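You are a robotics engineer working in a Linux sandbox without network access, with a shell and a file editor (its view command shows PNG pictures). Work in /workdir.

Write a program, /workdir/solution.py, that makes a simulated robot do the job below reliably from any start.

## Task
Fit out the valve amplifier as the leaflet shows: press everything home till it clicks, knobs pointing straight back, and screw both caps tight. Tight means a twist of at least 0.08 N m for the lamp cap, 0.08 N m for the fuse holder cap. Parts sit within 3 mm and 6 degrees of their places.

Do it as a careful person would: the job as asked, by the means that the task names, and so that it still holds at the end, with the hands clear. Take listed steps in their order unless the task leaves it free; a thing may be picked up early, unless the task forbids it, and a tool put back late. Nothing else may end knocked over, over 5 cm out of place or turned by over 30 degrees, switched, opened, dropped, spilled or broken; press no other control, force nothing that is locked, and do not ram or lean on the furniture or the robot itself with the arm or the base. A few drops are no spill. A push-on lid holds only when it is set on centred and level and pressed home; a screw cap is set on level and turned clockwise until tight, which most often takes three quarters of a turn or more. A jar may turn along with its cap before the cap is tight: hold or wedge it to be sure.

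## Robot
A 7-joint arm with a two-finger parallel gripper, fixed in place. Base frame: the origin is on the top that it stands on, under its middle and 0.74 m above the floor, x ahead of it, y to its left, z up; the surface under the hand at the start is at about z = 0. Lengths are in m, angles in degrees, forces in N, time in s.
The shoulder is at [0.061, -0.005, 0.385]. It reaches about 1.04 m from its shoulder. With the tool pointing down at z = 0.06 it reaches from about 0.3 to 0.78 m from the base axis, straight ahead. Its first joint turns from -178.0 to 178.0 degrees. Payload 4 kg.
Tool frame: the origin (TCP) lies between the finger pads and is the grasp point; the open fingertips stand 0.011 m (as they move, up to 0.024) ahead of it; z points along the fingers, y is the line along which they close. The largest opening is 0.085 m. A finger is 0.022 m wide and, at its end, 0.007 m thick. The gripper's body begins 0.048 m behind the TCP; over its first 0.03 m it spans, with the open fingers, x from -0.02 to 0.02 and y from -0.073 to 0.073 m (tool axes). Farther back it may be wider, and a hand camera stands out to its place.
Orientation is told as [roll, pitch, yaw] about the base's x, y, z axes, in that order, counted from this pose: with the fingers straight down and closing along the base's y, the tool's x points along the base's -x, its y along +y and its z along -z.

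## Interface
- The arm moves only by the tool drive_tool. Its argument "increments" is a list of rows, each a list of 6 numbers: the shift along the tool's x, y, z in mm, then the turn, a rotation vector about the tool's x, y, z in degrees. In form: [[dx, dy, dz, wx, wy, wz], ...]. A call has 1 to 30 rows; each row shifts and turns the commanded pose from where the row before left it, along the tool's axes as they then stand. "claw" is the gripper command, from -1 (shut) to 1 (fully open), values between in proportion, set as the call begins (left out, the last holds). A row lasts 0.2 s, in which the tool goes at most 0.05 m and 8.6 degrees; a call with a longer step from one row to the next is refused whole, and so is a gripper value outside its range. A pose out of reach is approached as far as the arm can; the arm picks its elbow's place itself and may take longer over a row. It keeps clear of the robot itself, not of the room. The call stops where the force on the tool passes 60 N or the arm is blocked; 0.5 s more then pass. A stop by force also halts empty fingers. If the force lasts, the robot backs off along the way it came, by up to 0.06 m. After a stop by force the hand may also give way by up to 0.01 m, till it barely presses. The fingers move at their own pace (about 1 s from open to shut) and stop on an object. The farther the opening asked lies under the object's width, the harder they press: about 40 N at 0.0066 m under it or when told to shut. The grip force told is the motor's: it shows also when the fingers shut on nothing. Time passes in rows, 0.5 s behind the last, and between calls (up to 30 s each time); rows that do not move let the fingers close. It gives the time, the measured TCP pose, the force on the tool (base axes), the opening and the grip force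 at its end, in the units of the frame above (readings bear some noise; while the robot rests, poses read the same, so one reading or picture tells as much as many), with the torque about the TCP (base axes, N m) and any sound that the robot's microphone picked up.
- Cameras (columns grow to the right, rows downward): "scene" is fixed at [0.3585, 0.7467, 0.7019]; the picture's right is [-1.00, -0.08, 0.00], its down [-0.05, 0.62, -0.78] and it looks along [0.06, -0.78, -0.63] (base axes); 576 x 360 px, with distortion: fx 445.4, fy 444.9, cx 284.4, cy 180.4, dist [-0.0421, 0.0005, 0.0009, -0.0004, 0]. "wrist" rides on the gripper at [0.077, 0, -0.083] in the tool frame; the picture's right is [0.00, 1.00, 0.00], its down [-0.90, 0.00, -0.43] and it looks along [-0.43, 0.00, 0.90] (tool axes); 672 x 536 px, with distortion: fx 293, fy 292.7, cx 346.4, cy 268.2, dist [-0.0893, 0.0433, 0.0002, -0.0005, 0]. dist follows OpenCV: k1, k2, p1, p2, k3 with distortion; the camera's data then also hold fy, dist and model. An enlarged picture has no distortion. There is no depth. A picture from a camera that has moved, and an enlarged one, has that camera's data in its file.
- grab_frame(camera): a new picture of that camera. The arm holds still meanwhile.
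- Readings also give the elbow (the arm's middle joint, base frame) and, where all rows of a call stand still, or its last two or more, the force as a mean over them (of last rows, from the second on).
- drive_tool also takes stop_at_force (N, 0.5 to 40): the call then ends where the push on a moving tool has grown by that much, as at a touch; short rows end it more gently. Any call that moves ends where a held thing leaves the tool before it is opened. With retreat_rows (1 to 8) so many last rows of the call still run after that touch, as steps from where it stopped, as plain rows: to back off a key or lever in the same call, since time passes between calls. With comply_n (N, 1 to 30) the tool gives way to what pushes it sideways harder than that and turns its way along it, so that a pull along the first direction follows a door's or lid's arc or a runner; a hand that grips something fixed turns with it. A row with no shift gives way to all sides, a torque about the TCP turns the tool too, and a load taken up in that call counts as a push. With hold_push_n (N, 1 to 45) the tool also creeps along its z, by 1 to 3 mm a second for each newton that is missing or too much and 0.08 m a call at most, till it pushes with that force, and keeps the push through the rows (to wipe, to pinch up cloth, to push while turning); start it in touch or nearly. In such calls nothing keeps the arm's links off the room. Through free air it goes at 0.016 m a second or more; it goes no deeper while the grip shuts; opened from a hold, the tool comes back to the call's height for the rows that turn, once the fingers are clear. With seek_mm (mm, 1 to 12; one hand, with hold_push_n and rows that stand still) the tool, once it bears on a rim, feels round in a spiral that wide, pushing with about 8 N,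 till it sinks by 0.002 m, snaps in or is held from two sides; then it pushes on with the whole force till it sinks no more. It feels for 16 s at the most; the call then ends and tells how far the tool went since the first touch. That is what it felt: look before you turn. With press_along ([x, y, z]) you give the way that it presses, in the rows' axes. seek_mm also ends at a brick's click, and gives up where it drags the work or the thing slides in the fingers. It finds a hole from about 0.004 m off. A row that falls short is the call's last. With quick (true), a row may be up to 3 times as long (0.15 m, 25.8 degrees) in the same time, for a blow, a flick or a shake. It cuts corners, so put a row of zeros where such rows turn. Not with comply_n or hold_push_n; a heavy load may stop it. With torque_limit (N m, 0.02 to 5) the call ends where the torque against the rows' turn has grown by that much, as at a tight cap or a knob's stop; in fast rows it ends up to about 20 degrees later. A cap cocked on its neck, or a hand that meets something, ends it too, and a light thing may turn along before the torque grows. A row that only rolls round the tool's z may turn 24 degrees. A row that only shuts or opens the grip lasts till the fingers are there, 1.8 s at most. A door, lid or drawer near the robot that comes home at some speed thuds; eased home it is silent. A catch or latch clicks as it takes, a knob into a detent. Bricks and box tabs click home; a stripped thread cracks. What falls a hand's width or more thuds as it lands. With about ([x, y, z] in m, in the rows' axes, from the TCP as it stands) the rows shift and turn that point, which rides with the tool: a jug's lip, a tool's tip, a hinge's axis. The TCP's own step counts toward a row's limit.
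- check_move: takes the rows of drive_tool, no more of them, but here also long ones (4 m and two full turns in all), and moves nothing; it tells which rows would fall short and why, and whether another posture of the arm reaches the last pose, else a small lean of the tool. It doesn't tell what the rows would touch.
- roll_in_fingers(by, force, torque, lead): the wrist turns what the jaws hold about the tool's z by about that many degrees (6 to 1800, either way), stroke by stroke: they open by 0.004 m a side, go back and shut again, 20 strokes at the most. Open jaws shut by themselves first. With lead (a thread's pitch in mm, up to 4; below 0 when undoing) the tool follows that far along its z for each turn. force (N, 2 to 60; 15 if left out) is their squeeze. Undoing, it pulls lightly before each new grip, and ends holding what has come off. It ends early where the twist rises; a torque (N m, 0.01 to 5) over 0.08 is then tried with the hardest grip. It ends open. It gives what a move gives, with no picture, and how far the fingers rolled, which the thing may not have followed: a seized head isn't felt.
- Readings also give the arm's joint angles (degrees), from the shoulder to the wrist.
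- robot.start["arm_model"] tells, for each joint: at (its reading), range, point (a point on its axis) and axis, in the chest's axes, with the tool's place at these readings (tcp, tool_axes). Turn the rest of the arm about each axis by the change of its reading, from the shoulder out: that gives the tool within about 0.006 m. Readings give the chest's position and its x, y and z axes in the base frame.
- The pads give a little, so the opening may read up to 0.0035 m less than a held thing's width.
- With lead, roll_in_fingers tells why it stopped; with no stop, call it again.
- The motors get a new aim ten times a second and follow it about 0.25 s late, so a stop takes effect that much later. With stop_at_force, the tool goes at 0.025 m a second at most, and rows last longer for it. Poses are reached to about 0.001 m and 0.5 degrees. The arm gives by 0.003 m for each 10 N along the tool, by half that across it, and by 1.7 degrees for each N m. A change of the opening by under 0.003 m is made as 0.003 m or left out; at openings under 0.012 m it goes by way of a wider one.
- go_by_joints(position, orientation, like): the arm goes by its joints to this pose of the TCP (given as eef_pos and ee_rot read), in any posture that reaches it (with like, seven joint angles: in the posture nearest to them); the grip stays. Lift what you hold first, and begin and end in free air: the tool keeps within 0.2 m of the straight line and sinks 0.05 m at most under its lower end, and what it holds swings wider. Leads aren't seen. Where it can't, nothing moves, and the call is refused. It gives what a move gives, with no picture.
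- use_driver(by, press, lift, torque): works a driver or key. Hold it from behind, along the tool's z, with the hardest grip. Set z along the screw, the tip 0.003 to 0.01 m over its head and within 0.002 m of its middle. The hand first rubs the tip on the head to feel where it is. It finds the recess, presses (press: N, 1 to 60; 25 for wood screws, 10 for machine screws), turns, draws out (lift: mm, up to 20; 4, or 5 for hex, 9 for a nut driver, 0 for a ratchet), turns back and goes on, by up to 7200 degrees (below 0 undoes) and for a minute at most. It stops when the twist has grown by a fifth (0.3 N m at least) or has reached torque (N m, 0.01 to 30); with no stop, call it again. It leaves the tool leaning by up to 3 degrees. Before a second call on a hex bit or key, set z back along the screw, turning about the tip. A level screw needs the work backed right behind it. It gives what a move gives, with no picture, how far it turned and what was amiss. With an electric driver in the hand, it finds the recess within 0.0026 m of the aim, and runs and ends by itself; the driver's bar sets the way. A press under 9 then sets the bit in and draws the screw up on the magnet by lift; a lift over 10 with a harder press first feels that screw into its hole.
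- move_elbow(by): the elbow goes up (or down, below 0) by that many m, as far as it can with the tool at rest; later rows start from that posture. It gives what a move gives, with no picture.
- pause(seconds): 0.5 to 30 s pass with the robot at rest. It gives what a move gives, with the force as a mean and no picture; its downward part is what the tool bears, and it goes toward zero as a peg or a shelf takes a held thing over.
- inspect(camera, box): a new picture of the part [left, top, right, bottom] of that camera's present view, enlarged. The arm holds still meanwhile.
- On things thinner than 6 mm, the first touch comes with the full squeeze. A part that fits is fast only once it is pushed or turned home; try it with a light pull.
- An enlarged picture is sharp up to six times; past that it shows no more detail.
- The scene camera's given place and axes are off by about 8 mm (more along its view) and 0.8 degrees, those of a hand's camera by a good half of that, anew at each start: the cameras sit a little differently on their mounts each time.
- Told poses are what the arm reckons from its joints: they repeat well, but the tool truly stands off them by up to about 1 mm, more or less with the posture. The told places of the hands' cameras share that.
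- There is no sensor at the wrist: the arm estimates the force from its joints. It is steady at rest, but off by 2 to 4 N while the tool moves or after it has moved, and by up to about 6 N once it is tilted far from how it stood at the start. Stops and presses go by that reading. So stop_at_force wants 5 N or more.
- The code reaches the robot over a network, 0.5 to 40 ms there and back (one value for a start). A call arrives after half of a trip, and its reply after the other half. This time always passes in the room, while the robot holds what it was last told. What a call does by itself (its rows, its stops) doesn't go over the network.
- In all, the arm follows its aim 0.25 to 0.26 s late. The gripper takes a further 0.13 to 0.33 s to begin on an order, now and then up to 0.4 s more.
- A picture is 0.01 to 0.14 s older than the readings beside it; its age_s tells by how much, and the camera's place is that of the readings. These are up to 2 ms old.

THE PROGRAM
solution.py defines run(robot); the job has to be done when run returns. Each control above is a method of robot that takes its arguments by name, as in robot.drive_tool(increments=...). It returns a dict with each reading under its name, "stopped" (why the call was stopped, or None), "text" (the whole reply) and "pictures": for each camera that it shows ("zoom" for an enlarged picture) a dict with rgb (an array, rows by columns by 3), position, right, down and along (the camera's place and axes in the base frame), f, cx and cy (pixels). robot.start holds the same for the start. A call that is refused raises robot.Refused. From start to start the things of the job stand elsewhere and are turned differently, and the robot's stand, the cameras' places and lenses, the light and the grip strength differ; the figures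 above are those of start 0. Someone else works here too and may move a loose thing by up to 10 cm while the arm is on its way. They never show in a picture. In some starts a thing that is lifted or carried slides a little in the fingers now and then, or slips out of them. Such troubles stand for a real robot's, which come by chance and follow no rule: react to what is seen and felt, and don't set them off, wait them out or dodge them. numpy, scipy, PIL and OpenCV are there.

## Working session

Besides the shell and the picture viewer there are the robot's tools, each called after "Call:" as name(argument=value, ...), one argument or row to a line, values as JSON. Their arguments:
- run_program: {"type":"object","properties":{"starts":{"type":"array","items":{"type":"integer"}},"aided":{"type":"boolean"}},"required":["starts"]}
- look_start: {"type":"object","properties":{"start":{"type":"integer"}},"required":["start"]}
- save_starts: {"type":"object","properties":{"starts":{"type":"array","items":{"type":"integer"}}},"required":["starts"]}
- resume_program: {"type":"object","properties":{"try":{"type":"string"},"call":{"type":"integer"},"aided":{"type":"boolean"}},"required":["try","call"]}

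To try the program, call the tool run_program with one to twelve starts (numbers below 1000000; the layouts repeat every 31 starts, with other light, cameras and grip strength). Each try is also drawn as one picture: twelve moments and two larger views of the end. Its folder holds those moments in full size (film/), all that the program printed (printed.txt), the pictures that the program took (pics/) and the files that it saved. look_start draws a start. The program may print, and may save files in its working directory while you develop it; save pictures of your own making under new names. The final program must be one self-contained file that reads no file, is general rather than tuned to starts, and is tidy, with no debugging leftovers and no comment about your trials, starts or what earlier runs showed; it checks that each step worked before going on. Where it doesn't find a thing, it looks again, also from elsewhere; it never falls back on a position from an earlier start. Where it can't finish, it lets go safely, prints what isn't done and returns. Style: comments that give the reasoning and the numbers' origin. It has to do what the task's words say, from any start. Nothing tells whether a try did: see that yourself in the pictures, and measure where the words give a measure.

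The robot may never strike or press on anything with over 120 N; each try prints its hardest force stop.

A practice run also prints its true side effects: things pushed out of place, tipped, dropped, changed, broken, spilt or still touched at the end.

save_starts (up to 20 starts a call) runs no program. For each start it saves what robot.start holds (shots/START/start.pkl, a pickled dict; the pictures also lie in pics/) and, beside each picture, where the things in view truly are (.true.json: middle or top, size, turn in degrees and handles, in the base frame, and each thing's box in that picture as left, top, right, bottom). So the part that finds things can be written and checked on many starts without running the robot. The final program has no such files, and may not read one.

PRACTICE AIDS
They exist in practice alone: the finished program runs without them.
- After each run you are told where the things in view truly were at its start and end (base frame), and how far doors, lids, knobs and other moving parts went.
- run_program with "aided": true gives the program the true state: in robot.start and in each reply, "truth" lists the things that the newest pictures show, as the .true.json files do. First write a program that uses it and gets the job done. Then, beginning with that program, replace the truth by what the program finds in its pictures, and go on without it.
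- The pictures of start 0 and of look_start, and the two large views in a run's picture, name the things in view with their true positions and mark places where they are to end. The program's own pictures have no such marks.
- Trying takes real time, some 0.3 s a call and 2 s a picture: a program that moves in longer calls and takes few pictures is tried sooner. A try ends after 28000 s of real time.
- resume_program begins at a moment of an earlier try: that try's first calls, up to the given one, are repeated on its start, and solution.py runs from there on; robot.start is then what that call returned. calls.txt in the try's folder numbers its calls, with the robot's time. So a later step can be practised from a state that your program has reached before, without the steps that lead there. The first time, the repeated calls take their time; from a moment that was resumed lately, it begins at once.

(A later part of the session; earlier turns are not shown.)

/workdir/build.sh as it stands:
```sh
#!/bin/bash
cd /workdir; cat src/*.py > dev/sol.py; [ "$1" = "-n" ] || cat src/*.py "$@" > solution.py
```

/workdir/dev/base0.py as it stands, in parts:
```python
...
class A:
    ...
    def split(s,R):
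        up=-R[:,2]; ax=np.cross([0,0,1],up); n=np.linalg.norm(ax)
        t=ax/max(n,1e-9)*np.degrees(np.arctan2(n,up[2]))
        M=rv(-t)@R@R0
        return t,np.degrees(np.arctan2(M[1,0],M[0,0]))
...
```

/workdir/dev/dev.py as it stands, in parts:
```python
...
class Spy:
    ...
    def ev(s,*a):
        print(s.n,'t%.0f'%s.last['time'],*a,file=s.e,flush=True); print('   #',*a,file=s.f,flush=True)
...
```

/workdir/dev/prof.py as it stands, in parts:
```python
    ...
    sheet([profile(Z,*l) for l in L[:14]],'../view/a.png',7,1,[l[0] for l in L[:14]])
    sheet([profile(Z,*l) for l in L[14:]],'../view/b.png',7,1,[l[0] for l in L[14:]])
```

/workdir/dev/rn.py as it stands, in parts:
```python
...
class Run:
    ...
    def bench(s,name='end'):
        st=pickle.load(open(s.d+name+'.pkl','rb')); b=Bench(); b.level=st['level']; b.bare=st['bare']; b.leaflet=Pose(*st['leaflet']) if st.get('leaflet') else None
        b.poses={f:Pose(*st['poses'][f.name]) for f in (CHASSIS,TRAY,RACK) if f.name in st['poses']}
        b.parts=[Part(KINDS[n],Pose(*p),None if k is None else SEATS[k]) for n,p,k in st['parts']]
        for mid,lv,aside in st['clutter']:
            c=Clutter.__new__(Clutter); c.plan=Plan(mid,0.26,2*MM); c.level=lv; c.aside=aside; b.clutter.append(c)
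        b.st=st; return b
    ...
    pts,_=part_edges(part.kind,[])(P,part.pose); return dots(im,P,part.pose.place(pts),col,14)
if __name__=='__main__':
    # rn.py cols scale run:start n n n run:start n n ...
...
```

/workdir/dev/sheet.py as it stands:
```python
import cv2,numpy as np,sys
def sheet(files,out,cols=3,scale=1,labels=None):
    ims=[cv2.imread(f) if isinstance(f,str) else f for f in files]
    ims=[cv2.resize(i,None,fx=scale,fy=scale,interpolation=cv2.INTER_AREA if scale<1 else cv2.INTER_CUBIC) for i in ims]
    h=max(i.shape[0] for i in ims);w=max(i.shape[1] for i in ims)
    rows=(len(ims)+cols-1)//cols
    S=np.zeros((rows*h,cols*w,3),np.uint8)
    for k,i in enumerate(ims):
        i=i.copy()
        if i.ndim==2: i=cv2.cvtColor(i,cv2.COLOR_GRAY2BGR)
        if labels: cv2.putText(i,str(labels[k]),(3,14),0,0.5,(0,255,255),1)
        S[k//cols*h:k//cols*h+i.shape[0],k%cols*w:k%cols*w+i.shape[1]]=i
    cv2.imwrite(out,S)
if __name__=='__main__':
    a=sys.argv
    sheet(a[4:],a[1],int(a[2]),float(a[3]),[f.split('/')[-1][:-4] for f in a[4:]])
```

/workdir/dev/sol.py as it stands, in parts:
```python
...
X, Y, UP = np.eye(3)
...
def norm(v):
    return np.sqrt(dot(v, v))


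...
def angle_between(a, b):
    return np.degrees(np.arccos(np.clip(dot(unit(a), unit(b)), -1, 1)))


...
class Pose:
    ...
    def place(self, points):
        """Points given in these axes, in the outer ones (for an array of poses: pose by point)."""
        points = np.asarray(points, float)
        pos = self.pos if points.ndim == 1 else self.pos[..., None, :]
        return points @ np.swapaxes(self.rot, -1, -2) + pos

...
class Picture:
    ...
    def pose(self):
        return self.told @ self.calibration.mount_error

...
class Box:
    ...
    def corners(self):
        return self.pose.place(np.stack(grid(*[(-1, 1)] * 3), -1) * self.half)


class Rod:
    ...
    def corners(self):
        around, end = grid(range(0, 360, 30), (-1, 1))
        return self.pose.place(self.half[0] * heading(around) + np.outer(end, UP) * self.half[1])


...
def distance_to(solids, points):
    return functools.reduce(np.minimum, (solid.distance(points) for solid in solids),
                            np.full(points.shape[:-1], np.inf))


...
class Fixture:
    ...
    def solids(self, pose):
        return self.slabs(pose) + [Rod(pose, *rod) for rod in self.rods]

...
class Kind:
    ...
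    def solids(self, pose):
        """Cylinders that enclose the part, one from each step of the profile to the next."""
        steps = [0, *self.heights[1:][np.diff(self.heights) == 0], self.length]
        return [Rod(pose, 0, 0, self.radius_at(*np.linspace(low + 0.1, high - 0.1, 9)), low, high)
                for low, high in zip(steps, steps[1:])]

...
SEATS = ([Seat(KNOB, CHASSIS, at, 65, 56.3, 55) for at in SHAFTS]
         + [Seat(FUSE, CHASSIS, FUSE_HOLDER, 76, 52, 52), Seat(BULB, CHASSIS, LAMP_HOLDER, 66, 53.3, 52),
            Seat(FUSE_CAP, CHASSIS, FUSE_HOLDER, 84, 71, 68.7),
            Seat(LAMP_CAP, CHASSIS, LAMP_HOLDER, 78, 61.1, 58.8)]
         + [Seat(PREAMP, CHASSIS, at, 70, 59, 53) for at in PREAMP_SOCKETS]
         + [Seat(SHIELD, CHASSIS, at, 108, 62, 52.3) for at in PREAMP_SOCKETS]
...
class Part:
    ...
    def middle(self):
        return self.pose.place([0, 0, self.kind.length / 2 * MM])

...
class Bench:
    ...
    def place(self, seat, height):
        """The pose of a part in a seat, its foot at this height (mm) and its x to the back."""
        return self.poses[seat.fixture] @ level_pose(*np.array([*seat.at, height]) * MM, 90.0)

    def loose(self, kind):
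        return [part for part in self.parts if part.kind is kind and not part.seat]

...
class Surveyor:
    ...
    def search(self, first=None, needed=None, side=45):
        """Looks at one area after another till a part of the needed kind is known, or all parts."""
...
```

View /workdir/view/a.png

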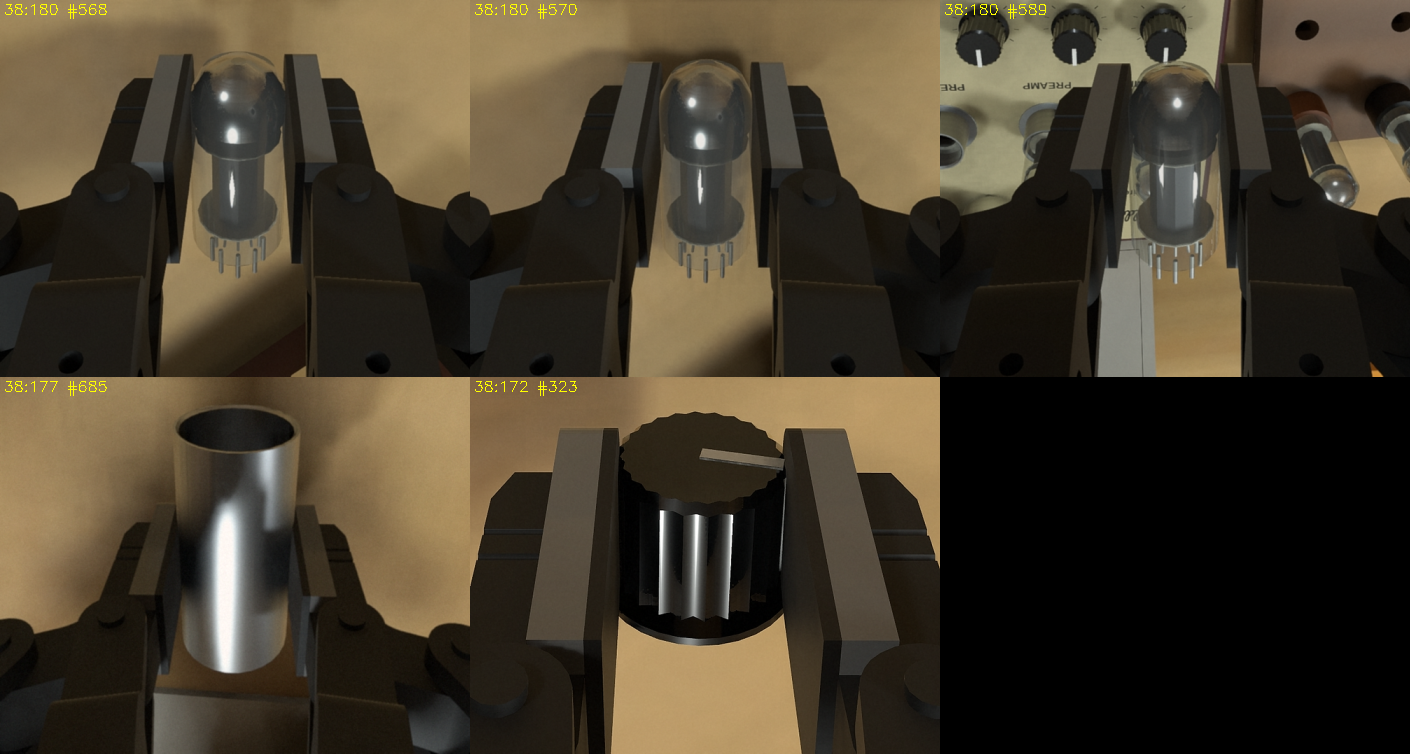

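```bash
cd /workdir; python3 - <<'E'
import glob,re,numpy as np
for f in sorted(glob.glob('runs/0[23][0-9]_start*/ev.txt')):
    r=int(f[5:8])
    if r in(38,) or r<24: continue
    plan='';prev=''
    for l in open(f):
        if 'PLAN' in l: plan=l.strip()[:90]
        m=re.search(r' held (\d+)/(\d+) d \((\S+) (\S+) (\S+)\) a(\S+)',l)
        if m and 'grip' in prev:
            d=np.array([float(x) for x in m.groups()[2:5]])
            if np.linalg.norm(d)>4 or int(m.group(1))<45 or float(m.group(6))>6: print(f[5:18],l.strip()[:95],'|',plan.split('PLAN')[1][:70])
        prev=l
E
cat dev/k7.py | head -40; ls runs/038_start181/*.pkl | tail -20 | tr '\n' ' '
```

```text
024_start12/e 170 t280  held 93/62 d (-1.3 -0.4 -0.4) a6.5 spin21.5 TAKEN T(-1.2 1.3 -1.3)/6 |  knob (254 -232 16) up0 c1.2 a15 h10 tilt15 -> seat cpu0
027_start30/e 741 t1186  held 90/70 d (-1.0 1.7 3.7) a2.5  TAKEN T(0.2 1.5 -0.2)/2 |  shield (240 -420 13) LY-120/90 c2.2 a37 h32 tilt53 -> seat cpu0
027_start47/e 622 t982  held 83/38 d (-0.7 0.1 4.6) a0.3  TAKEN T(-0.2 -0.5 -1.3)/0 |  shield (347 -116 38) up0 c0.2 a0 h24 tilt0 -> seat cpu0
028_start58/e 232 t381  held 39/26 d (0.8 -0.1 -5.3) a1.7 spin56.4  T(2.5 1.2 -18.4)/1 |  knob (161 -260 16) up0 c0.2 a0 h3 tilt0 -> seat cpu0
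029_start68/e 141 t255  held 59/57 d (-7.9 -2.4 -6.0) a1.5 spin-0.7 TAKEN |  knob (256 -132 15) up0 c0.5 a15 h7 tilt15 -> seat cpu0
029_start68/e 222 t370  held 66/33 d (-5.8 2.2 -6.0) a2.1 spin1.6 TAKEN |  knob (256 -70 16) up0 c0.6 a15 h7 tilt15 -> seat cpu0
029_start68/e 339 t547  held 62/75 d (-5.0 2.0 -6.8) a1.1 spin-0.8 TAKEN |  knob (299 -120 16) up0 c0.9 a8 h3 tilt8 -> seat cpu0
029_start68/e 447 t716  held 47/63 d (-6.2 -2.0 -5.8) a1.3 spin0.6 TAKEN |  knob (299 -58 16) up0 c0.5 a15 h7 tilt15 -> seat cpu0
029_start74/e 803 t1231  held 44/84 d (-0.3 -0.0 0.1) a0.6  TAKEN |  rectifier (300 410 54) up0 c0.2 a15 h40 tilt15 -> seat cpu0
031_start121/ 824 t1372  held 93/86 d (1.6 -0.4 5.3) a4.1  TAKEN |  shield (367 -50 22) LY-137/89 c2.3 a30 h24 tilt59 -> seat cpu0
031_start99/e 887 t1448  held 82/94 d (0.4 0.1 -0.1) a7.6  TAKEN |  shield (355 41 21) LY144/102 c5.2 a105 h8 tilt3 -> lay cpu3
032_start133/ 791 t1280  held 36/77 d (0.3 2.0 1.4) a0.7 |  rectifier (119 361 14) LY119/92 c2.2 a37 h46 tilt55 -> seat cpu0
032_start133/ 927 t1542  held 42/78 d (0.0 1.0 0.8) a0.1 |  rectifier (271 -161 23) LY84/92 c4.3 a45 h23 tilt47 -> seat cpu0
037_start173/ 789 t1207  held 93/39 d (2.4 -3.2 1.2) a5.6  TAKEN |  shield (142 -384 18) LY107/81 c3.7 a68 h44 tilt13 -> seat cpu1
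037_start175/ 590 t923  held 53/66 d (3.5 -2.3 0.2) a5.5  TAKEN |  preamp valve (175 484 10) LY-77/90 c7.3 a90 h7 tilt15 -> lay cpu2
from rn import *
for a in sys.argv[1:]:
    r,name,k=a.split('/'); R=Run(r); b=R.bench(name); seat=SEATS[int(k)]; pl=Planner(b)
    part=b.loose(seat.kind)[0]; print(a,'local',(b.poses[CHASSIS].local(part.middle)*1e3).round(), 'liftable',pl.liftable(part,None))
    S=b.solids(part); d=np.array([s.distance(part.middle) for s in S]); print(' near',[(type(S[i]).__name__,round(d[i]*1e3),(S[i].half*1e3).round().tolist()) for i in np.argsort(d)[:5]], 'clutter',distance_to(b.clutter,part.middle[None]))
    for gr in (side_grips(part.kind),end_grips(part.kind)):
        if not len(gr.cost): continue
        tools=gr.tools(part.pose); ok=(askew(tools)<36)&(tools.axis[...,2]<-0.3); w=(gr.width[:,None]+0*SPINS)[ok]; tl=tools[ok]
        if not len(tl): continue
        c=pl.rate(tl,w,part); g=hand_gaps(S,tl,w+4*MM,6*MM,-np.inf); g2=hand_gaps(S,tl,w+1*MM,6*MM,-np.inf); pc=posture(tl)[1]
        print(' n',len(tl),'finite',np.isfinite(c).sum(),'min',c.min().round(1),'best gap',(g.max()*1e3).round(1),(g2.max()*1e3).round(1),'reachable',np.isfinite(pc).sum(),'gap among reachable',(g[np.isfinite(pc)].max(initial=-1)*1e3).round(1))
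runs/038_start181/t0547.pkl runs/038_start181/t0635.pkl runs/038_start181/t0696.pkl runs/038_start181/t0719.pkl runs/038_start181/t0817.pkl runs/038_start181/t0839.pkl runs/038_start181/t0894.pkl runs/038_start181/t0912.pkl runs/038_start181/t0930.pkl runs/038_start181/t0948.pkl runs/038_start181/t0966.pkl runs/038_start181/t0984.pkl runs/038_start181/t1002.pkl runs/038_start181/t1020.pkl runs/038_start181/t1038.pkl runs/038_start181/t1056.pkl runs/038_start181/t1074.pkl runs/038_start181/t1092.pkl runs/038_start181/t1161.pkl runs/038_start181/t1220.pkl 
```

```bash
cd /workdir; python3 dev/rn.py 3 0.9 38:181 900 904 908 912 657 660
```

```text
(no output)
```

View /workdir/view/a.png

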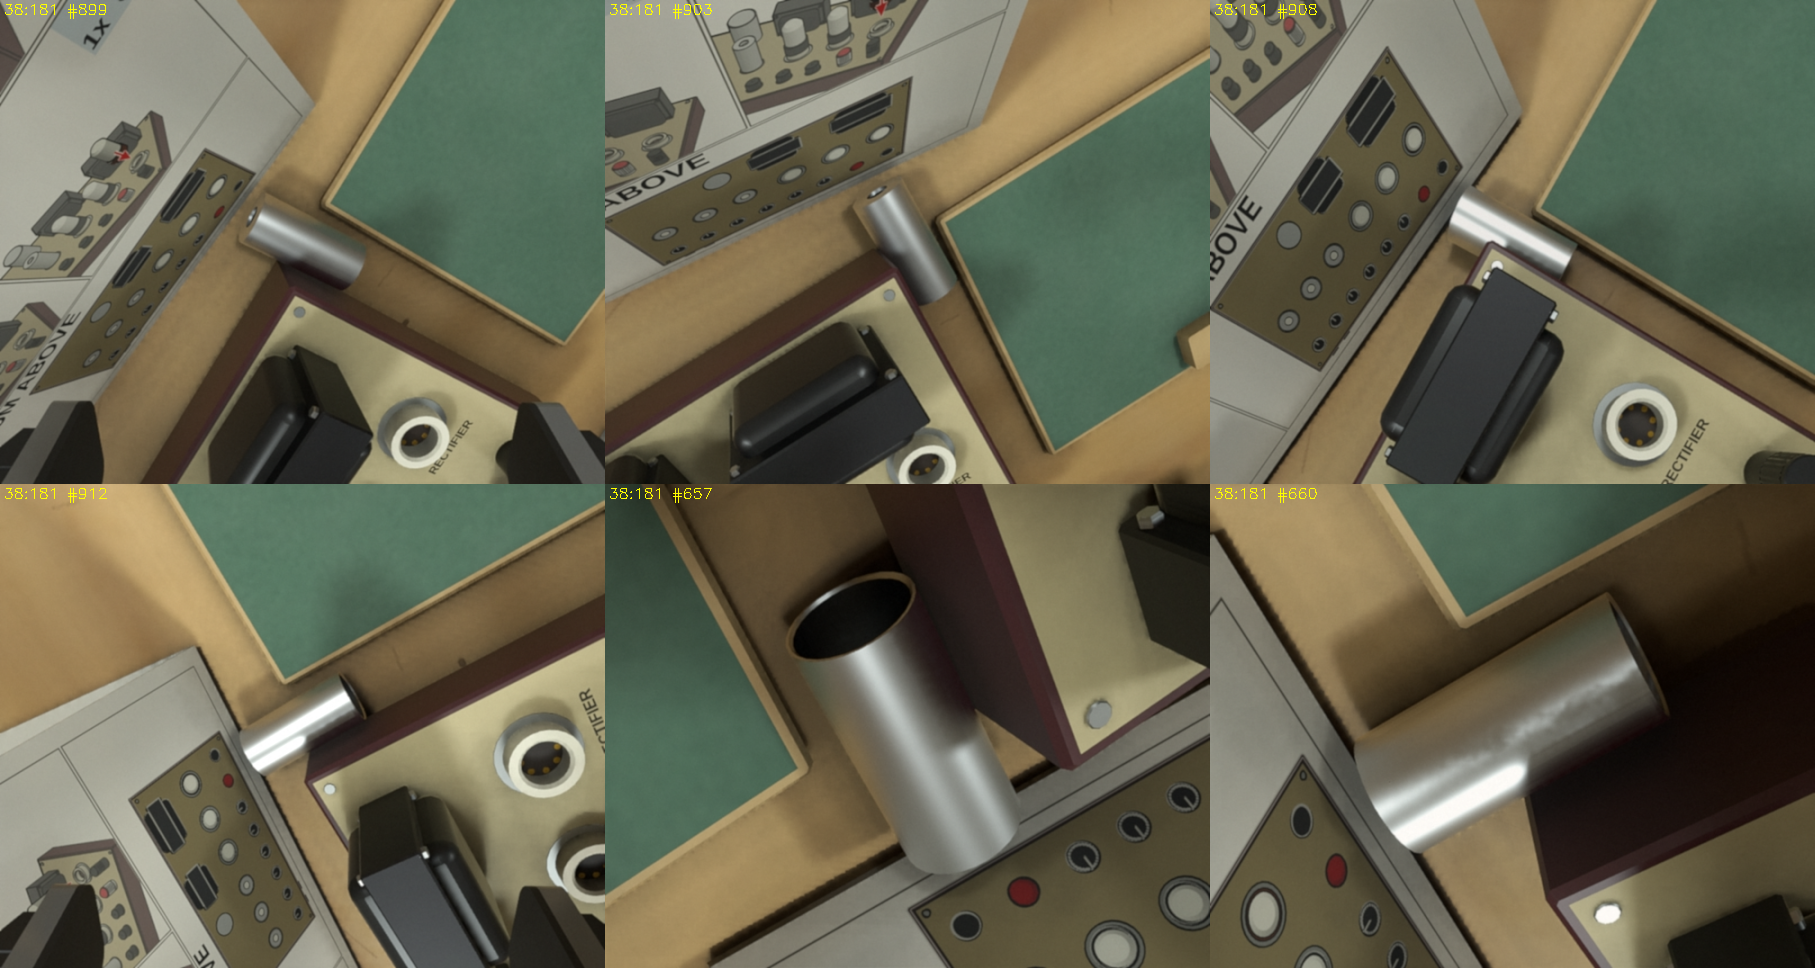

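```bash
cd /workdir; ./build.sh -n; cd dev; python3 k7.py 38:181/t0912/15; grep -n "leaflet" ../src/*.py | cut -c1-150; cat ../src/55_bench.py
```

```text
38:181/t0912/15 local [204.  94.  14.] liftable True
 near [('Box', 14, [190.0, 100.0, 26.0]), ('Box', 14, [2000.0, 2000.0, 250.0]), ('Box', 24, [98.0, 93.0, 4.0]), ('Box', 32, [218.0, 38.0, 152.0]), ('Box', 54, [40.0, 26.0, 31.0])] clutter [0.090666]
 n 14550 finite 0 min inf best gap -2.5 -2.5 reachable 10330 gap among reachable -2.5
 n 1748 finite 0 min inf best gap -6.2 -5.3 reachable 1748 gap among reachable -6.2
../src/05_head.py:1:"""Fits out the valve amplifier, in the leaflet's order: six knobs, the fuse and the bulb, their two
../src/30_things.py:174:# The leaflet stands behind the chassis and leans back. Its frame is at the middle of its foot.
../src/30_things.py:178:def leaflet_solid(pose, margin):
../src/35_parts.py:126:# The job, in the leaflet's order. The heights were felt out with the parts in the hand.
../src/40_vision.py:215:def search_leaflet(pictures, row):
../src/40_vision.py:216:    """The leaflet's pose behind the chassis, or None: where pictures show paper just inside the
../src/55_bench.py:15:        self.leaflet = None  # its pose, once found
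../src/55_bench.py:26:    def leaflet_room(self):
../src/55_bench.py:27:        """The space in which the leaflet may stand, for all that is known so far."""
../src/55_bench.py:28:        if self.leaflet:
../src/55_bench.py:29:            return leaflet_solid(self.leaflet, 8)
../src/55_bench.py:43:        return [self.all_below(0), self.leaflet_room()] + ROBOT_STAND + self.things(*without)
../src/57_finding.py:186:        known += [leaflet_solid(bench.leaflet, 2).corners()] if bench.leaflet else []
../src/60_motion.py:9:HIGH_UP = 0.36  # of the TCP: the whole hand is then above the leaflet
../src/70_survey.py:19:        """Finds the chassis from high up, calibrates the camera on it, and finds the leaflet."""
../src/70_survey.py:30:                    bench.leaflet = search_leaflet([overview] + pictures, bench.row()) or bench.leaflet
# --------------------------------------------------------------------------------------
# What is known of the bench
# --------------------------------------------------------------------------------------

# The robot's own foot plate, its column, and the post on the plate.
ROBOT_STAND = [Box(Pose(), (-90, -133, 0), (123, 215, 103)), Rod(Pose(), 60, 0, 62, 0, 460),
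               Rod(Pose(), -30, 170, 45, 0, 900)]
SQUARE = 0.03


class Bench:
    def __init__(self):
        self.level = 0.0  # height of the bench top
        self.poses = {}   # of the fixtures found so far
        self.leaflet = None  # its pose, once found
        self.parts = []   # all known parts, but for one in the hand
        self.clutter = []  # solids for whatever else lies about
        self.bare = set()  # the squares of a grid of side SQUARE where the bare bench top was seen

    def row(self):
        """The chassis's frame, turned about if need be so that y points away from the robot."""
        chassis = self.poses[CHASSIS]
        facing = chassis.local(SHOULDER)[1] < 0
        return chassis if facing else chassis @ HALF_TURN

    def leaflet_room(self):
        """The space in which the leaflet may stand, for all that is known so far."""
        if self.leaflet:
            return leaflet_solid(self.leaflet, 8)
        if CHASSIS in self.poses:
            return Box(self.row() @ Pose([0, 0.11, 0]) @ LEAFLET_FACE, (-370, 0, 0), (370, 150, 320))
        return self.all_below(280)

    def part_solids(self, *without):
        return [solid for part in self.parts if part not in without for solid in part.kind.solids(part.pose)]

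    def things(self, *without):
        """The solids of the fixtures and of the parts."""
        return ([solid for fixture, pose in self.poses.items() for solid in fixture.solids(pose)]
                + self.part_solids(*without))

    def solids(self, *without):
        return [self.all_below(0), self.leaflet_room()] + ROBOT_STAND + self.things(*without)

    def slabs(self):
        """The solids whose level tops things can rest on."""
        boxes = [box for fixture, pose in self.poses.items() for box in fixture.slabs(pose)]
        return [self.all_below(0)] + boxes

    def all_below(self, height):
        return Box(Pose([0, 0, self.level]), (-2000, -2000, -500), (2000, 2000, height))

    def ground(self, points):
        """The height of the face that something would rest on at these places."""
        height = np.full(np.shape(points)[:-1], self.level)
        for box in self.slabs():
            over = (np.abs(box.pose.local(points)) <= box.half)[..., :2].all(-1)
            height = np.where(over, np.maximum(height, box.top), height)
        return height

    def lay_down(self, kind, middle, yaw):
        """The pose in which a part comes to rest on its side, its top toward `yaw`: of all slopes,
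        the one that brings its middle lowest. That also covers one that hangs over an edge."""
        heights = np.arange(0.01, kind.length, 0.5)
        along, slopes = (heights - kind.length / 2) * MM, np.arange(-25, 25.1, 0.5)
        line, radii = middle + np.outer(along, heading(yaw)), kind.firm_radius_at(heights) * MM
        below = self.ground(line)
        needed = below + radii
        for share in (-0.7, -0.35, 0.35, 0.7):  # its flank may rest on a low step, though not on a wall
            step = self.ground(line + np.outer(share * radii, heading(yaw + 90)))
            on_step = np.maximum(needed, step + radii * np.sqrt(1 - share ** 2))
            needed = np.where(step < below + radii, on_step, needed)
        lift = (needed - np.outer(np.tan(np.radians(slopes)), along)).max(1) + 2e-6 * np.abs(slopes)
        rot = about(UP, yaw) @ about(Y, 90 - slopes[lift.argmin()])
        return Pose([*middle[:2], lift.min()], rot) @ Pose([0, 0, -kind.length / 2 * MM])

    def place(self, seat, height):
        """The pose of a part in a seat, its foot at this height (mm) and its x to the back."""
        return self.poses[seat.fixture] @ level_pose(*np.array([*seat.at, height]) * MM, 90.0)

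    def loose(self, kind):
        return [part for part in self.parts if part.kind is kind and not part.seat]

    def occupant(self, seat):
        return next((part for part in self.parts if part.seat is seat), None)

    def vacant(self, seat):
        point = self.place(seat, seat.mouth + 3).pos
        return all(part.kind.shape(part.pose).distance(point) > seat.kind.radius * MM for part in self.parts)

    def move(self, fixture, pose):
        """Notes a fixture's newly measured pose. What is on it has gone along with it."""
        if fixture in self.poses:
            old = self.poses[fixture]
            for part in self.parts:
                if (np.abs(old.local(part.middle)[:2]) < np.array(fixture.size) / 2 * MM).all():
                    part.pose = pose @ old.inverse() @ part.pose
        self.poses[fixture] = pose
```

```bash
cd /workdir; cat dev/k6.py; grep -l "GAVE UP" runs/0{28,31,35,38}_start*/ev.txt | while read f; do echo $f; awk '/== seat/{s=$5" "$6} /TROUBLE/{t=$1; m=$0} /GAVE UP/{print "   seat",s,"| last",m,"|",$0}' $f | cut -c1-170; done; cat src/50_arm.py | sed -n 1,119p
```

```text
from rn import *
from p2 import tdesc
for a in sys.argv[1:]:
    r,name,k=a.split('/'); R=Run(r); b=R.bench(name); seat=SEATS[int(k)]; pl=Planner(b)
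    for p in b.loose(seat.kind): print(a,p.middle.round(3),round(bearing(p.pose.axis)),round(angle_between(p.pose.axis,UP)))
    for k in range(int(os.environ.get("N",5))):
        t=time.time(); T=pl.choose(seat); print('  ',tdesc(T),'t%.0f'%(time.time()-t))
        if not T: break
        if not T.goals: T.part.pose=T.part.pose.shifted(T.drag); continue
        part=T.part; b.parts.remove(part); g,tool=pl.placing(Part(part.kind,T.grip.inverse()),T.width,T.goals); b.parts.append(part); part.pose=g.pose
        if g.seat is seat: break
        pl.detours+=1
runs/028_start33/ev.txt
   seat 7 bulb | last 543 t828 TROUBLE the fingers cannot get at the bulb | 559 t853 GAVE UP gave up on the bulb
runs/028_start35/ev.txt
   seat 5 knob | last 115 t185 TROUBLE the part slipped out of the fingers | 1023 t1444 GAVE UP no knob is to be seen
   seat 7 bulb | last 1830 t2740 TROUBLE the fingers cannot get at the bulb | 1848 t2772 GAVE UP gave up on the bulb
   seat 15 shield | last 2199 t3375 TROUBLE the part slipped out of the fingers | 3564 t5670 GAVE UP no shield is to be seen
   seat 18 rectifier | last 4785 t7812 TROUBLE the fingers cannot get at the rectifier | 4836 t7908 GAVE UP gave up on the rectifier
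runs/028_start37/ev.txt
   seat 7 bulb | last 544 t802 TROUBLE the fingers cannot get at the bulb | 560 t823 GAVE UP gave up on the bulb
   seat 18 rectifier | last 1492 t2239 TROUBLE the fingers cannot get at the rectifier | 1508 t2258 GAVE UP gave up on the rectifier
runs/028_start40/ev.txt
   seat 7 bulb | last 554 t836 TROUBLE the fingers cannot get at the bulb | 566 t854 GAVE UP gave up on the bulb
runs/028_start44/ev.txt
   seat 5 knob | last 486 t764 TROUBLE the fingers cannot get at the knob | 505 t794 GAVE UP gave up on the knob
   seat 9 lamp | last 659 t1049 TROUBLE the part slipped out of the fingers | 1574 t2366 GAVE UP no lamp cap is to be seen
   seat 15 shield | last 2928 t4684 TROUBLE the fingers cannot get at the shield | 4604 t7634 GAVE UP no shield is to be seen
   seat 18 rectifier | last 4764 t7895 TROUBLE the part slipped out of the fingers | 6002 t10031 GAVE UP no rectifier is to be seen
runs/028_start50/ev.txt
   seat 7 bulb | last 375 t554 TROUBLE the part slipped out of the fingers | 1265 t1872 GAVE UP no bulb is to be seen
   seat 18 rectifier | last 2449 t3718 TROUBLE the fingers cannot get at the rectifier | 2465 t3739 GAVE UP gave up on the rectifier
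runs/028_start58/ev.txt
   seat 5 knob | last 562 t822 TROUBLE the fingers cannot get at the knob | 578 t842 GAVE UP gave up on the knob
   seat 17 power | last 1401 t2161 TROUBLE the part slipped out of the fingers | 1913 t2925 GAVE UP no power valve is to be seen
runs/031_start105/ev.txt
   seat 5 knob | last 501 t709 TROUBLE the fingers cannot get at the knob | 517 t728 GAVE UP gave up on the knob
runs/035_start161/ev.txt
   seat 9 lamp | last 423 t664 TROUBLE the part slipped out of the fingers | 1292 t2002 GAVE UP no lamp cap is to be seen
runs/035_start162/ev.txt
   seat 17 power | last 2061 t3204 TROUBLE the fingers cannot get at the power valve | 2091 t3257 GAVE UP gave up on the power valve
runs/035_start163/ev.txt
   seat 5 knob | last 340 t518 TROUBLE the part slipped out of the fingers | 1485 t2248 GAVE UP no knob is to be seen
   seat 6 fuse | last 1700 t2715 TROUBLE the fingers cannot get at the fuse | 1719 t2760 GAVE UP gave up on the fuse
   seat 9 lamp | last 2118 t3499 TROUBLE the fingers cannot get at the lamp cap | 2140 t3542 GAVE UP gave up on the lamp cap
runs/035_start164/ev.txt
   seat 5 knob | last 463 t706 TROUBLE the fingers cannot get at the knob | 481 t734 GAVE UP gave up on the knob
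   seat 7 bulb | last 637 t963 TROUBLE the fingers cannot get at the bulb | 645 t973 GAVE UP gave up on the bulb
runs/035_start165/ev.txt
   seat 5 knob | last 572 t790 TROUBLE the fingers cannot get at the knob | 590 t814 GAVE UP gave up on the knob
   seat 17 power | last 1369 t2025 TROUBLE the fingers cannot get at the power valve | 1387 t2054 GAVE UP gave up on the power valve
runs/035_start166/ev.txt
   seat 5 knob | last 149 t237 TROUBLE the part slipped out of the fingers | 1142 t1746 GAVE UP no knob is to be seen
   seat 15 shield | last 1937 t2963 TROUBLE the fingers cannot get at the shield | 1954 t2985 GAVE UP gave up on the shield
runs/035_start167/ev.txt
   seat 5 knob | last 174 t284 TROUBLE the part slipped out of the fingers | 1011 t1436 GAVE UP no knob is to be seen
   seat 7 bulb | last 1050 t1504 TROUBLE the part slipped out of the fingers | 2117 t3126 GAVE UP no bulb is to be seen
   seat 15 shield | last 2993 t4529 TROUBLE the fingers cannot get at the shield | 3041 t4603 GAVE UP gave up on the shield
   seat 16 power | last 3306 t5219 TROUBLE the power valve is not where it should be | 3403 t5409 GAVE UP gave up on the power valve
runs/038_start172/ev.txt
   seat 5 knob | last 332 t487 TROUBLE the knob cannot be put there as it is held | 333 t487 GAVE UP gave up on the knob
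runs/038_start177/ev.txt
   seat 12 preamp | last 603 t946 TROUBLE the preamp valve cannot be put there as it is held | 603 t946 GAVE UP gave up on the preamp valve
   seat 15 shield | last 694 t1095 TROUBLE the shield cannot be put there as it is held | 695 t1095 GAVE UP gave up on the shield
runs/038_start180/ev.txt
   seat 7 bulb | last 284 t433 TROUBLE the shield cannot be put there as it is held | 284 t433 GAVE UP gave up on the bulb
   seat 12 preamp | last 597 t920 TROUBLE the preamp valve cannot be put there as it is held | 598 t920 GAVE UP gave up on the preamp valve
runs/038_start181/ev.txt
   seat 15 shield | last 1092 t1866 TROUBLE the fingers cannot get at the shield | 1110 t1893 GAVE UP gave up on the shield
# --------------------------------------------------------------------------------------
# Driving the arm
# --------------------------------------------------------------------------------------

FULLY_OPEN = 0.085
STILL = [0.0] * 6


class Arm:
    """The robot's controls in terms of poses. All poses are in the frame that the wrist camera's
    told places are in; the tool's readings stand off that by a small constant, which is added."""

    def __init__(self, robot):
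        self.robot, self.reading = robot, robot.start
        self.lens = robot.start["pictures"]["wrist"]
        self.offset = np.zeros(3)
        self.calibration = Calibration(self.tool.inverse() @ told_pose(self.lens))
        self.clicks = 0

    @property
    def tool(self):
        rot = Rotation.from_euler("xyz", self.reading["ee_rot"], degrees=True).as_matrix()
        return Pose(self.reading["eef_pos"] + self.offset, rot @ POINTING_DOWN)

    @property
    def joints(self):
        return np.array(self.reading["joint angles"], float)

    @property
    def width(self):
        return float(self.reading["width"])

    @property
    def camera(self):
        return self.tool @ self.calibration.mount @ self.calibration.mount_error

    def align(self, tools, cameras):
        """Tells the readings' offset from the camera's mount, which alone turns with the tool.
        It takes the told poses of both, with the tool turned and leaning different ways."""
        rows = np.vstack([np.c_[np.eye(3), rot] for rot in tools.rot])
        fit = np.linalg.lstsq(rows, (cameras.pos - tools.pos).ravel(), rcond=None)[0]
        axes = Rotation.from_matrix((tools.inverse() @ cameras).rot).mean().as_matrix()
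        self.offset, self.calibration.mount = self.offset + fit[:3], Pose(fit[3:], axes)

    def is_at(self, pose):
        """Whether a free move has got there, but for what the next one makes up."""
        return norm(self.tool.pos - pose.pos) < 8 * MM and norm(rotvec_of(self.tool.rot.T @ pose.rot)) < 4

    def ask(self, control, **arguments):
        reply = getattr(self.robot, control)(**arguments)
        self.clicks += any(sound in str(reply.get("heard")) for sound in ("snap", "click"))
        return reply

    def call(self, control, **arguments):
        self.reading = self.ask(control, **arguments)
        if "left the tool" in (self.reading["stopped"] or ""):
            raise Dropped("the part slipped out of the fingers", self.tool.pos)
        return self.reading

    def follow(self, poses, rest=0, **options):
        """Drives through the poses, one row each. Returns why it was stopped, or None.
        Rows count from the measured pose, so whatever the last move left over is made up."""
        steps = [a.inverse() @ b for a, b in zip([self.tool, *poses], poses)]
        rows = [[*map(float, step.pos / MM), *map(float, rotvec_of(step.rot))] for step in steps]
        rows += [STILL] * rest
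        for first in range(0, len(rows), 30):
            stopped = self.call("drive_tool", increments=rows[first:first + 30], **options)["stopped"]
            if stopped:
                return stopped
        return None

    def glide(self, goal, step=0.03, **options):
        """Drives straight to a pose in rows of at most `step`."""
        return self.follow(list(straight_way(self.tool, goal, step)), **options)

    def settle(self, goal, within=0.35 * MM):
        """The joints stick and slip by up to 1 mm, so steer out what a move left over."""
        for _ in range(4):
            if norm((goal.pos - self.tool.pos) * [1, 1, 0.5]) < within:
                break
            self.follow([self.tool.toward(goal, 0.8)], rest=1)

    def set_posture(self, goal, q):
        """Goes to a pose by the joints, which unlike rows also sets the elbow and the wrist.
        Tells whether the arm found a way."""
        angles = Rotation.from_matrix(goal.rot @ POINTING_DOWN).as_euler("xyz", degrees=True)
        try:
            return not self.call("go_by_joints", position=(goal.pos - self.offset).tolist(),
                                 orientation=angles.tolist(), like=q.tolist())["stopped"]
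        except self.robot.Refused:
            return False

    def open_to(self, width):
        self.follow([], rest=1, claw=float(np.clip(2 * width / FULLY_OPEN - 1, -1, 1)))

    def push_down(self, force, poses=(), rest=0, **options):
        """Bears straight down with this force, at rest or while following the poses."""
        along = (-UP @ self.tool.rot).tolist()
        return self.follow(poses, rest, hold_push_n=force, press_along=along, **options)

    def picture(self):
        data = self.ask("grab_frame", camera="wrist")["pictures"]["wrist"]
        return Picture(data, self.calibration, self.width)

    def close_up(self, point, radius, margin=3 * MM):
        """An enlarged picture of the ball about a point."""
        lens, rim = self.lens, self.camera.local(point) + radius * np.array([X, Y, -X, -Y])
        xy = rim[:, :2] / np.maximum(rim[:, 2:], 1e-3)
        r2, (k1, k2) = np.minimum(dot(xy, xy), 2)[:, None], lens["dist"][:2]
        px = lens["f"] * xy * (1 + k1 * r2 + k2 * r2 ** 2) + [lens["cx"], lens["cy"]]
        size = np.array(lens["rgb"].shape[1::-1])
        # Past six times an enlarged picture shows no more detail.
        half = size / 2 * np.clip((np.ptp(px, axis=0) / size).max(), 1 / 6, 0.9)
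        middle = np.clip((px.min(0) + px.max(0)) / 2, half, size - half)
        box = np.round(np.r_[middle - half, middle + half]).astype(int).tolist()
        data = self.ask("inspect", camera="wrist", box=box)["pictures"]["zoom"]
        return Picture(data, self.calibration, self.width, margin)
```

```bash
cd /workdir; grep -l "GAVE UP" runs/0{28,31,35,38}_start*/ev.txt | while read f; do awk -v r=$(echo $f | sed -E 's|runs/0([0-9]+)_start([0-9]+)/.*|\1:\2|') '/== seat/{s=$5} /TROUBLE/{t=$1; m=$0} /GAVE UP/{if (m ~ /cannot get at/) printf "%s/t%04d/%s\n", r,t,s}' $f; done > dev/stuck.txt; cat dev/stuck.txt | tr '\n' ' '; cd dev; for c in $(cat stuck.txt); do N=1 timeout 100 python3 k6.py $c 2>&1 | tail -2 | cut -c1-150; done
```

```text
28:33/t0543/7 28:35/t1830/7 28:35/t4785/18 28:37/t0544/7 28:37/t1492/18 28:40/t0554/7 28:44/t0486/5 28:44/t2928/15 28:50/t2449/18 28:58/t0562/5 31:105/t0501/5 35:162/t2061/17 35:163/t1700/6 35:163/t2118/9 35:164/t0463/5 35:164/t0637/7 35:165/t0572/5 35:165/t1369/17 35:166/t1937/15 35:167/t2993/15 38:181/t1092/15 28:33/t0543/7 [0.297 0.012 0.005] -168 87
   None t8
28:35/t1830/7 [-0.018 -0.358  0.019] 2 82
   None t11
28:35/t4785/18 [ 0.398 -0.031  0.067] 34 92
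   None t7
28:37/t0544/7 [ 0.258 -0.187  0.005] -165 88
   bulb* c18.2 END a90 h13 tilt2 -> lay t3
28:37/t1492/18 [0.407 0.369 0.014] -91 92
   None t4
28:40/t0554/7 [0.148 0.008 0.005] -59 86
   None t5
28:44/t0486/5 [0.304 0.019 0.061] 128 179
   None t4
28:44/t2928/15 [0.488 0.742 0.015] -179 89
   None t5
28:50/t2449/18 [ 0.398 -0.126  0.015] 47 91
   None t4
28:58/t0562/5 [ 0.412 -0.061  0.06 ] -135 1
   None t6
31:105/t0501/5 [0.224 0.161 0.061] 50 178
   knob c26.4 a165 h10 tilt14 -> lay t2
35:162/t2061/17 [0.495 0.477 0.015] -8 92
   None t5
35:163/t1700/6 [ 0.244 -0.011  0.001] 176 94
   None t11
35:163/t2118/9 [0.189 0.006 0.009] 3 90
   None t5
35:164/t0463/5 [0.319 0.096 0.059] -84 2
   None t7
35:164/t0637/7 [ 0.122 -0.001  0.004] 69 87
   None t7
35:165/t0572/5 [ 0.341 -0.123  0.062] -92 90
   None t4
35:165/t1369/17 [ 0.302 -0.116  0.068] -135 91
   None t7
35:166/t1937/15 [0.4   0.135 0.014] 92 90
   None t5
35:167/t2993/15 [ 0.085 -0.445  0.014] -107 90
   None t6
38:181/t1092/15 [0.372 0.006 0.014] 2 90
   None t4
```

```bash
cd /workdir/dev; args=""; for c in $(cat stuck.txt); do r=${c%%/*}; t=$(echo $c | cut -d/ -f2 | tr -d t | sed 's/^0*//'); args="$args $r $((t-1))"; done; python3 rn.py 6 0.48 $args; cd ..; cat src/10_geometry.py | sed -n 95,167p; cat src/20_robot.py | sed -n 75,129p
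```

```text
def least_turn(a, b):
    """The smallest rotation that takes one direction into another."""
    return turn(unit(np.cross(a, b)) * angle_between(a, b))


def grid(*axes):
    """All combinations of the given values, one flat array for each argument."""
    return [a.ravel() for a in np.meshgrid(*[np.asarray(a, float) for a in axes], indexing="ij")]


class Pose:
    """A place and its axes, or an array of them."""

    def __init__(self, pos=(0, 0, 0), rot=np.eye(3)):
        pos, rot = np.asarray(pos, float), np.asarray(rot, float)
        shape = np.broadcast_shapes(pos.shape[:-1], rot.shape[:-2])
        self.pos = np.broadcast_to(pos, shape + (3,))
        self.rot = np.broadcast_to(rot, shape + (3, 3))

    def __matmul__(self, other):
        return Pose(self.pos + apply(self.rot, other.pos), self.rot @ other.rot)

    def __getitem__(self, index):
        return Pose(self.pos[index], self.rot[index])

    def __len__(self):
        return len(self.pos)

    def __bool__(self):
        return True

    @property
    def axis(self):
        return self.rot[..., 2]

    @property
    def yaw(self):
        return bearing(self.rot[..., 0])

    def inverse(self):
        back = np.swapaxes(self.rot, -1, -2)
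        return Pose(-apply(back, self.pos), back)

    def shifted(self, by):
        return Pose(self.pos + by, self.rot)

    def turned(self, rot, pivot):
        return Pose(pivot + apply(rot, self.pos - pivot), rot @ self.rot)

    def place(self, points):
        """Points given in these axes, in the outer ones (for an array of poses: pose by point)."""
        points = np.asarray(points, float)
        pos = self.pos if points.ndim == 1 else self.pos[..., None, :]
        return points @ np.swapaxes(self.rot, -1, -2) + pos

    def local(self, points):
        return (points - self.pos) @ self.rot

    def toward(self, other, share):
        """Poses at these shares of the straight way to another pose."""
        share = np.asarray(share, float)[..., None]
        return Pose(self.pos + share * (other.pos - self.pos),
                    self.rot @ turn(share * rotvec_of(self.rot.T @ other.rot)))


HALF_TURN = Pose(rot=about(UP, 180.0))


def level_pose(x, y, z, yaw):
    return Pose(np.stack(np.broadcast_arrays(x, y, z), -1), about(UP, yaw))




def hand_blocks(width):
    """The hand as convex blocks: (corners in the tool's frame, spacing of test points).
    Sizes in mm, from the robot's description and from pictures of the hand."""
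    gap, tip = width / 2 / MM, tip_reach(width) / MM
    swing = np.arcsin(37 / 57.5) - np.arcsin((gap - 5.7) / 57.5)
    knuckle_y, knuckle_z = 30.6 + 31.8 * np.cos(swing - 0.13), -83.5 + 31.8 * np.sin(swing - 0.13)
    finger = [  # two cross-sections each: (half width in x, least y, greatest y, z); spacing
        ((11, gap, gap + 7, tip), (11, gap, gap + 7.5, tip - 11), 3.7),
        ((11, gap, gap + 12, tip - 11), (11, gap, gap + 15, tip - 34), 6),
        ((14, gap, gap + 17, tip - 34), (14, gap + 2, gap + 31, tip - 46), 8),
        ((20, gap + 1, gap + 14, tip - 41), (20, 6, 22, -78), 11),
        ((14, gap + 18, gap + 31, tip - 48), (14, knuckle_y - 7, knuckle_y + 9, knuckle_z - 6), 11)]
    blocks = []
    for (near, far, spacing), side in itertools.product(finger, (1, -1)):
        blocks.append(([(x * half, side * y, z) for half, low, high, z in (near, far)
                        for y in (low, high) for x in (-1, 1)], spacing))
    for (xs, ys, zs), spacing in [
            (((-20, 20), (-42, 42), (-62, -90)), 13),     # palm
            (((-36, 36), (-38, 38), (-80, -140)), 16),    # the gripper's round base
            (((-54, -36), (-16, 16), (-84, -120)), 12),   # plug opposite the camera
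            (((36, 66), (-8, 8), (-88, -118)), 14),       # camera's bracket
            (((62, 99), (-15, 15), (-76, -113)), 12),     # camera
            (((36, 76), (-47, 47), (-140, -182)), 20)]:   # housing on the wrist
        blocks.append(([(x, y, z) for z in zs for y in ys for x in xs], spacing))
    return [(np.array(corners, float) * MM, spacing * MM) for corners, spacing in blocks]


def clustered(balls, size=20):
    """Balls (x, y, z, radius) in compact groups of equal size, by halving again and again."""
    if len(balls) <= size:
        return np.resize(balls, (1, size, 4))
    balls = balls[balls[:, np.ptp(balls[:, :3], axis=0).argmax()].argsort()]
    half = size * -(-len(balls) // (2 * size))
    return np.concatenate([clustered(balls[:half], size), clustered(balls[half:], size)])


@functools.lru_cache(64)
def hand_balls(width):
    """Groups of balls that cover the hand and the wrist, for tests of clearance.
    Coarser blocks get larger balls, so that nothing slips through between them."""
    balls = []
    for corners, spacing in hand_blocks(width):
        cube = corners.reshape(2, 2, 2, 3)
        counts = [int(np.ceil(norm(np.diff(cube, axis=k)).max() / spacing)) + 1 for k in range(3)]
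        shares = np.stack(grid(*[np.linspace(0, 1, n) for n in counts]), -1)
        shares = shares[((shares == 0) | (shares == 1)).any(1)]
        weights = [np.stack([1 - s, s], -1) for s in shares.T]
        points = np.einsum("na,nb,nc,abcd->nd", *weights, cube)
        balls.append(np.c_[points, np.full(len(points), max(0, spacing - 4 * MM) / 4)])
    wrist = [(0, 0, -z, 0.048) for z in np.arange(0.16, 0.28, 0.025)] + [(0, 0, -WRIST_TO_TCP, 0.075)]
    return np.concatenate([clustered(np.vstack(balls)), clustered(np.array(wrist))])

Traceback (most recent call last):
  File "/workdir/dev/rn.py", line 38, in <module>
    n=max([k for k in R.files if k<=int(a)] or [min(R.files)]); ims.append(R.files[n]); lab.append('%s #%d'%(name,n))
                                                ~~~^^^^^^^^^
ValueError: min() iterable argument is empty
```

View /workdir/view/a.png

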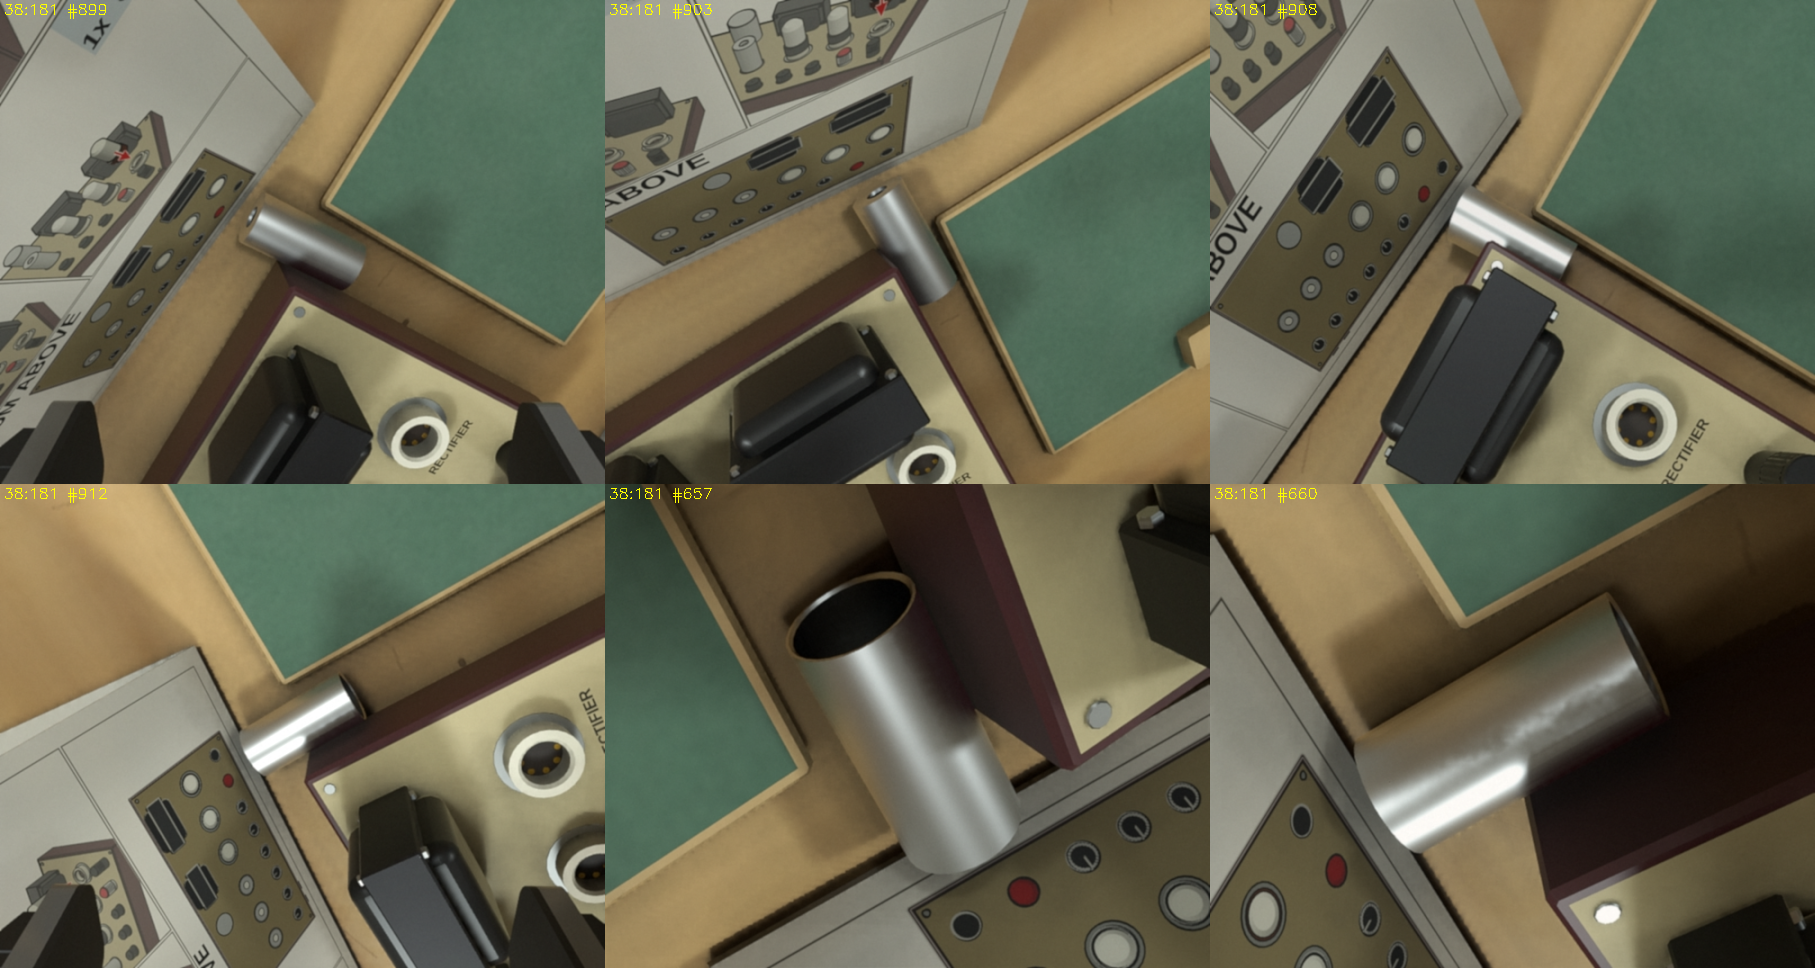

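```bash
cd /workdir/dev; cat > plan.py <<'E'
from rn import *
from scipy.spatial import ConvexHull
def plan(b,part,span=0.13,N=330,extra=()):
    im=np.full((N,N,3),235,np.uint8); c=part.middle[:2]
    def px(p): return np.round(np.stack([N/2-(p[...,1]-c[1])/span*N/2, N/2-(p[...,0]-c[0])/span*N/2],-1)).astype(np.int32)
    g=np.linspace(span,-span,N); P=np.stack([c[0]+g[:,None]+0*g,c[1]+g[None]+0*g[:,None],np.full((N,N),0.008)],-1)
    if b.clutter: im[distance_to(b.clutter,P.reshape(-1,3)).reshape(N,N)<0]=(200,200,255)
    for s in sorted(b.solids(part)[1:],key=lambda s:s.corners()[:,2].max()):
        k=s.corners(); h=k[:,2].max(); v=int(220-min(h,0.14)/0.14*170)
        cv2.fillConvexPoly(im,cv2.convexHull(px(k)),(v,v,v)); cv2.polylines(im,[cv2.convexHull(px(k))],True,(0,0,0),1)
    cv2.fillConvexPoly(im,cv2.convexHull(px(part.pose.place(part.kind.hull))),(0,0,255))
    for pts,col in extra: cv2.polylines(im,[cv2.convexHull(px(pts))],True,col,1)
    return im
if __name__=='__main__':
    ims=[]
    for a in open('stuck.txt').read().split():
        r,name,k=a.split('/'); b=Run(r).bench(name); p=b.loose(SEATS[int(k)].kind)[0]
        im=plan(b,p); cv2.putText(im,'%s %s %d'%(a,p.kind.name[:6],angle_between(p.pose.axis,UP)),(3,14),0,0.45,(255,0,0),1); ims.append(im)
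    while len(ims)%6: ims.append(0*ims[0])
    cv2.imwrite('../view/b.png',np.vstack([np.hstack(ims[i:i+6]) for i in range(0,len(ims),6)]))
E
python3 plan.py
```

```text
(no output)
```

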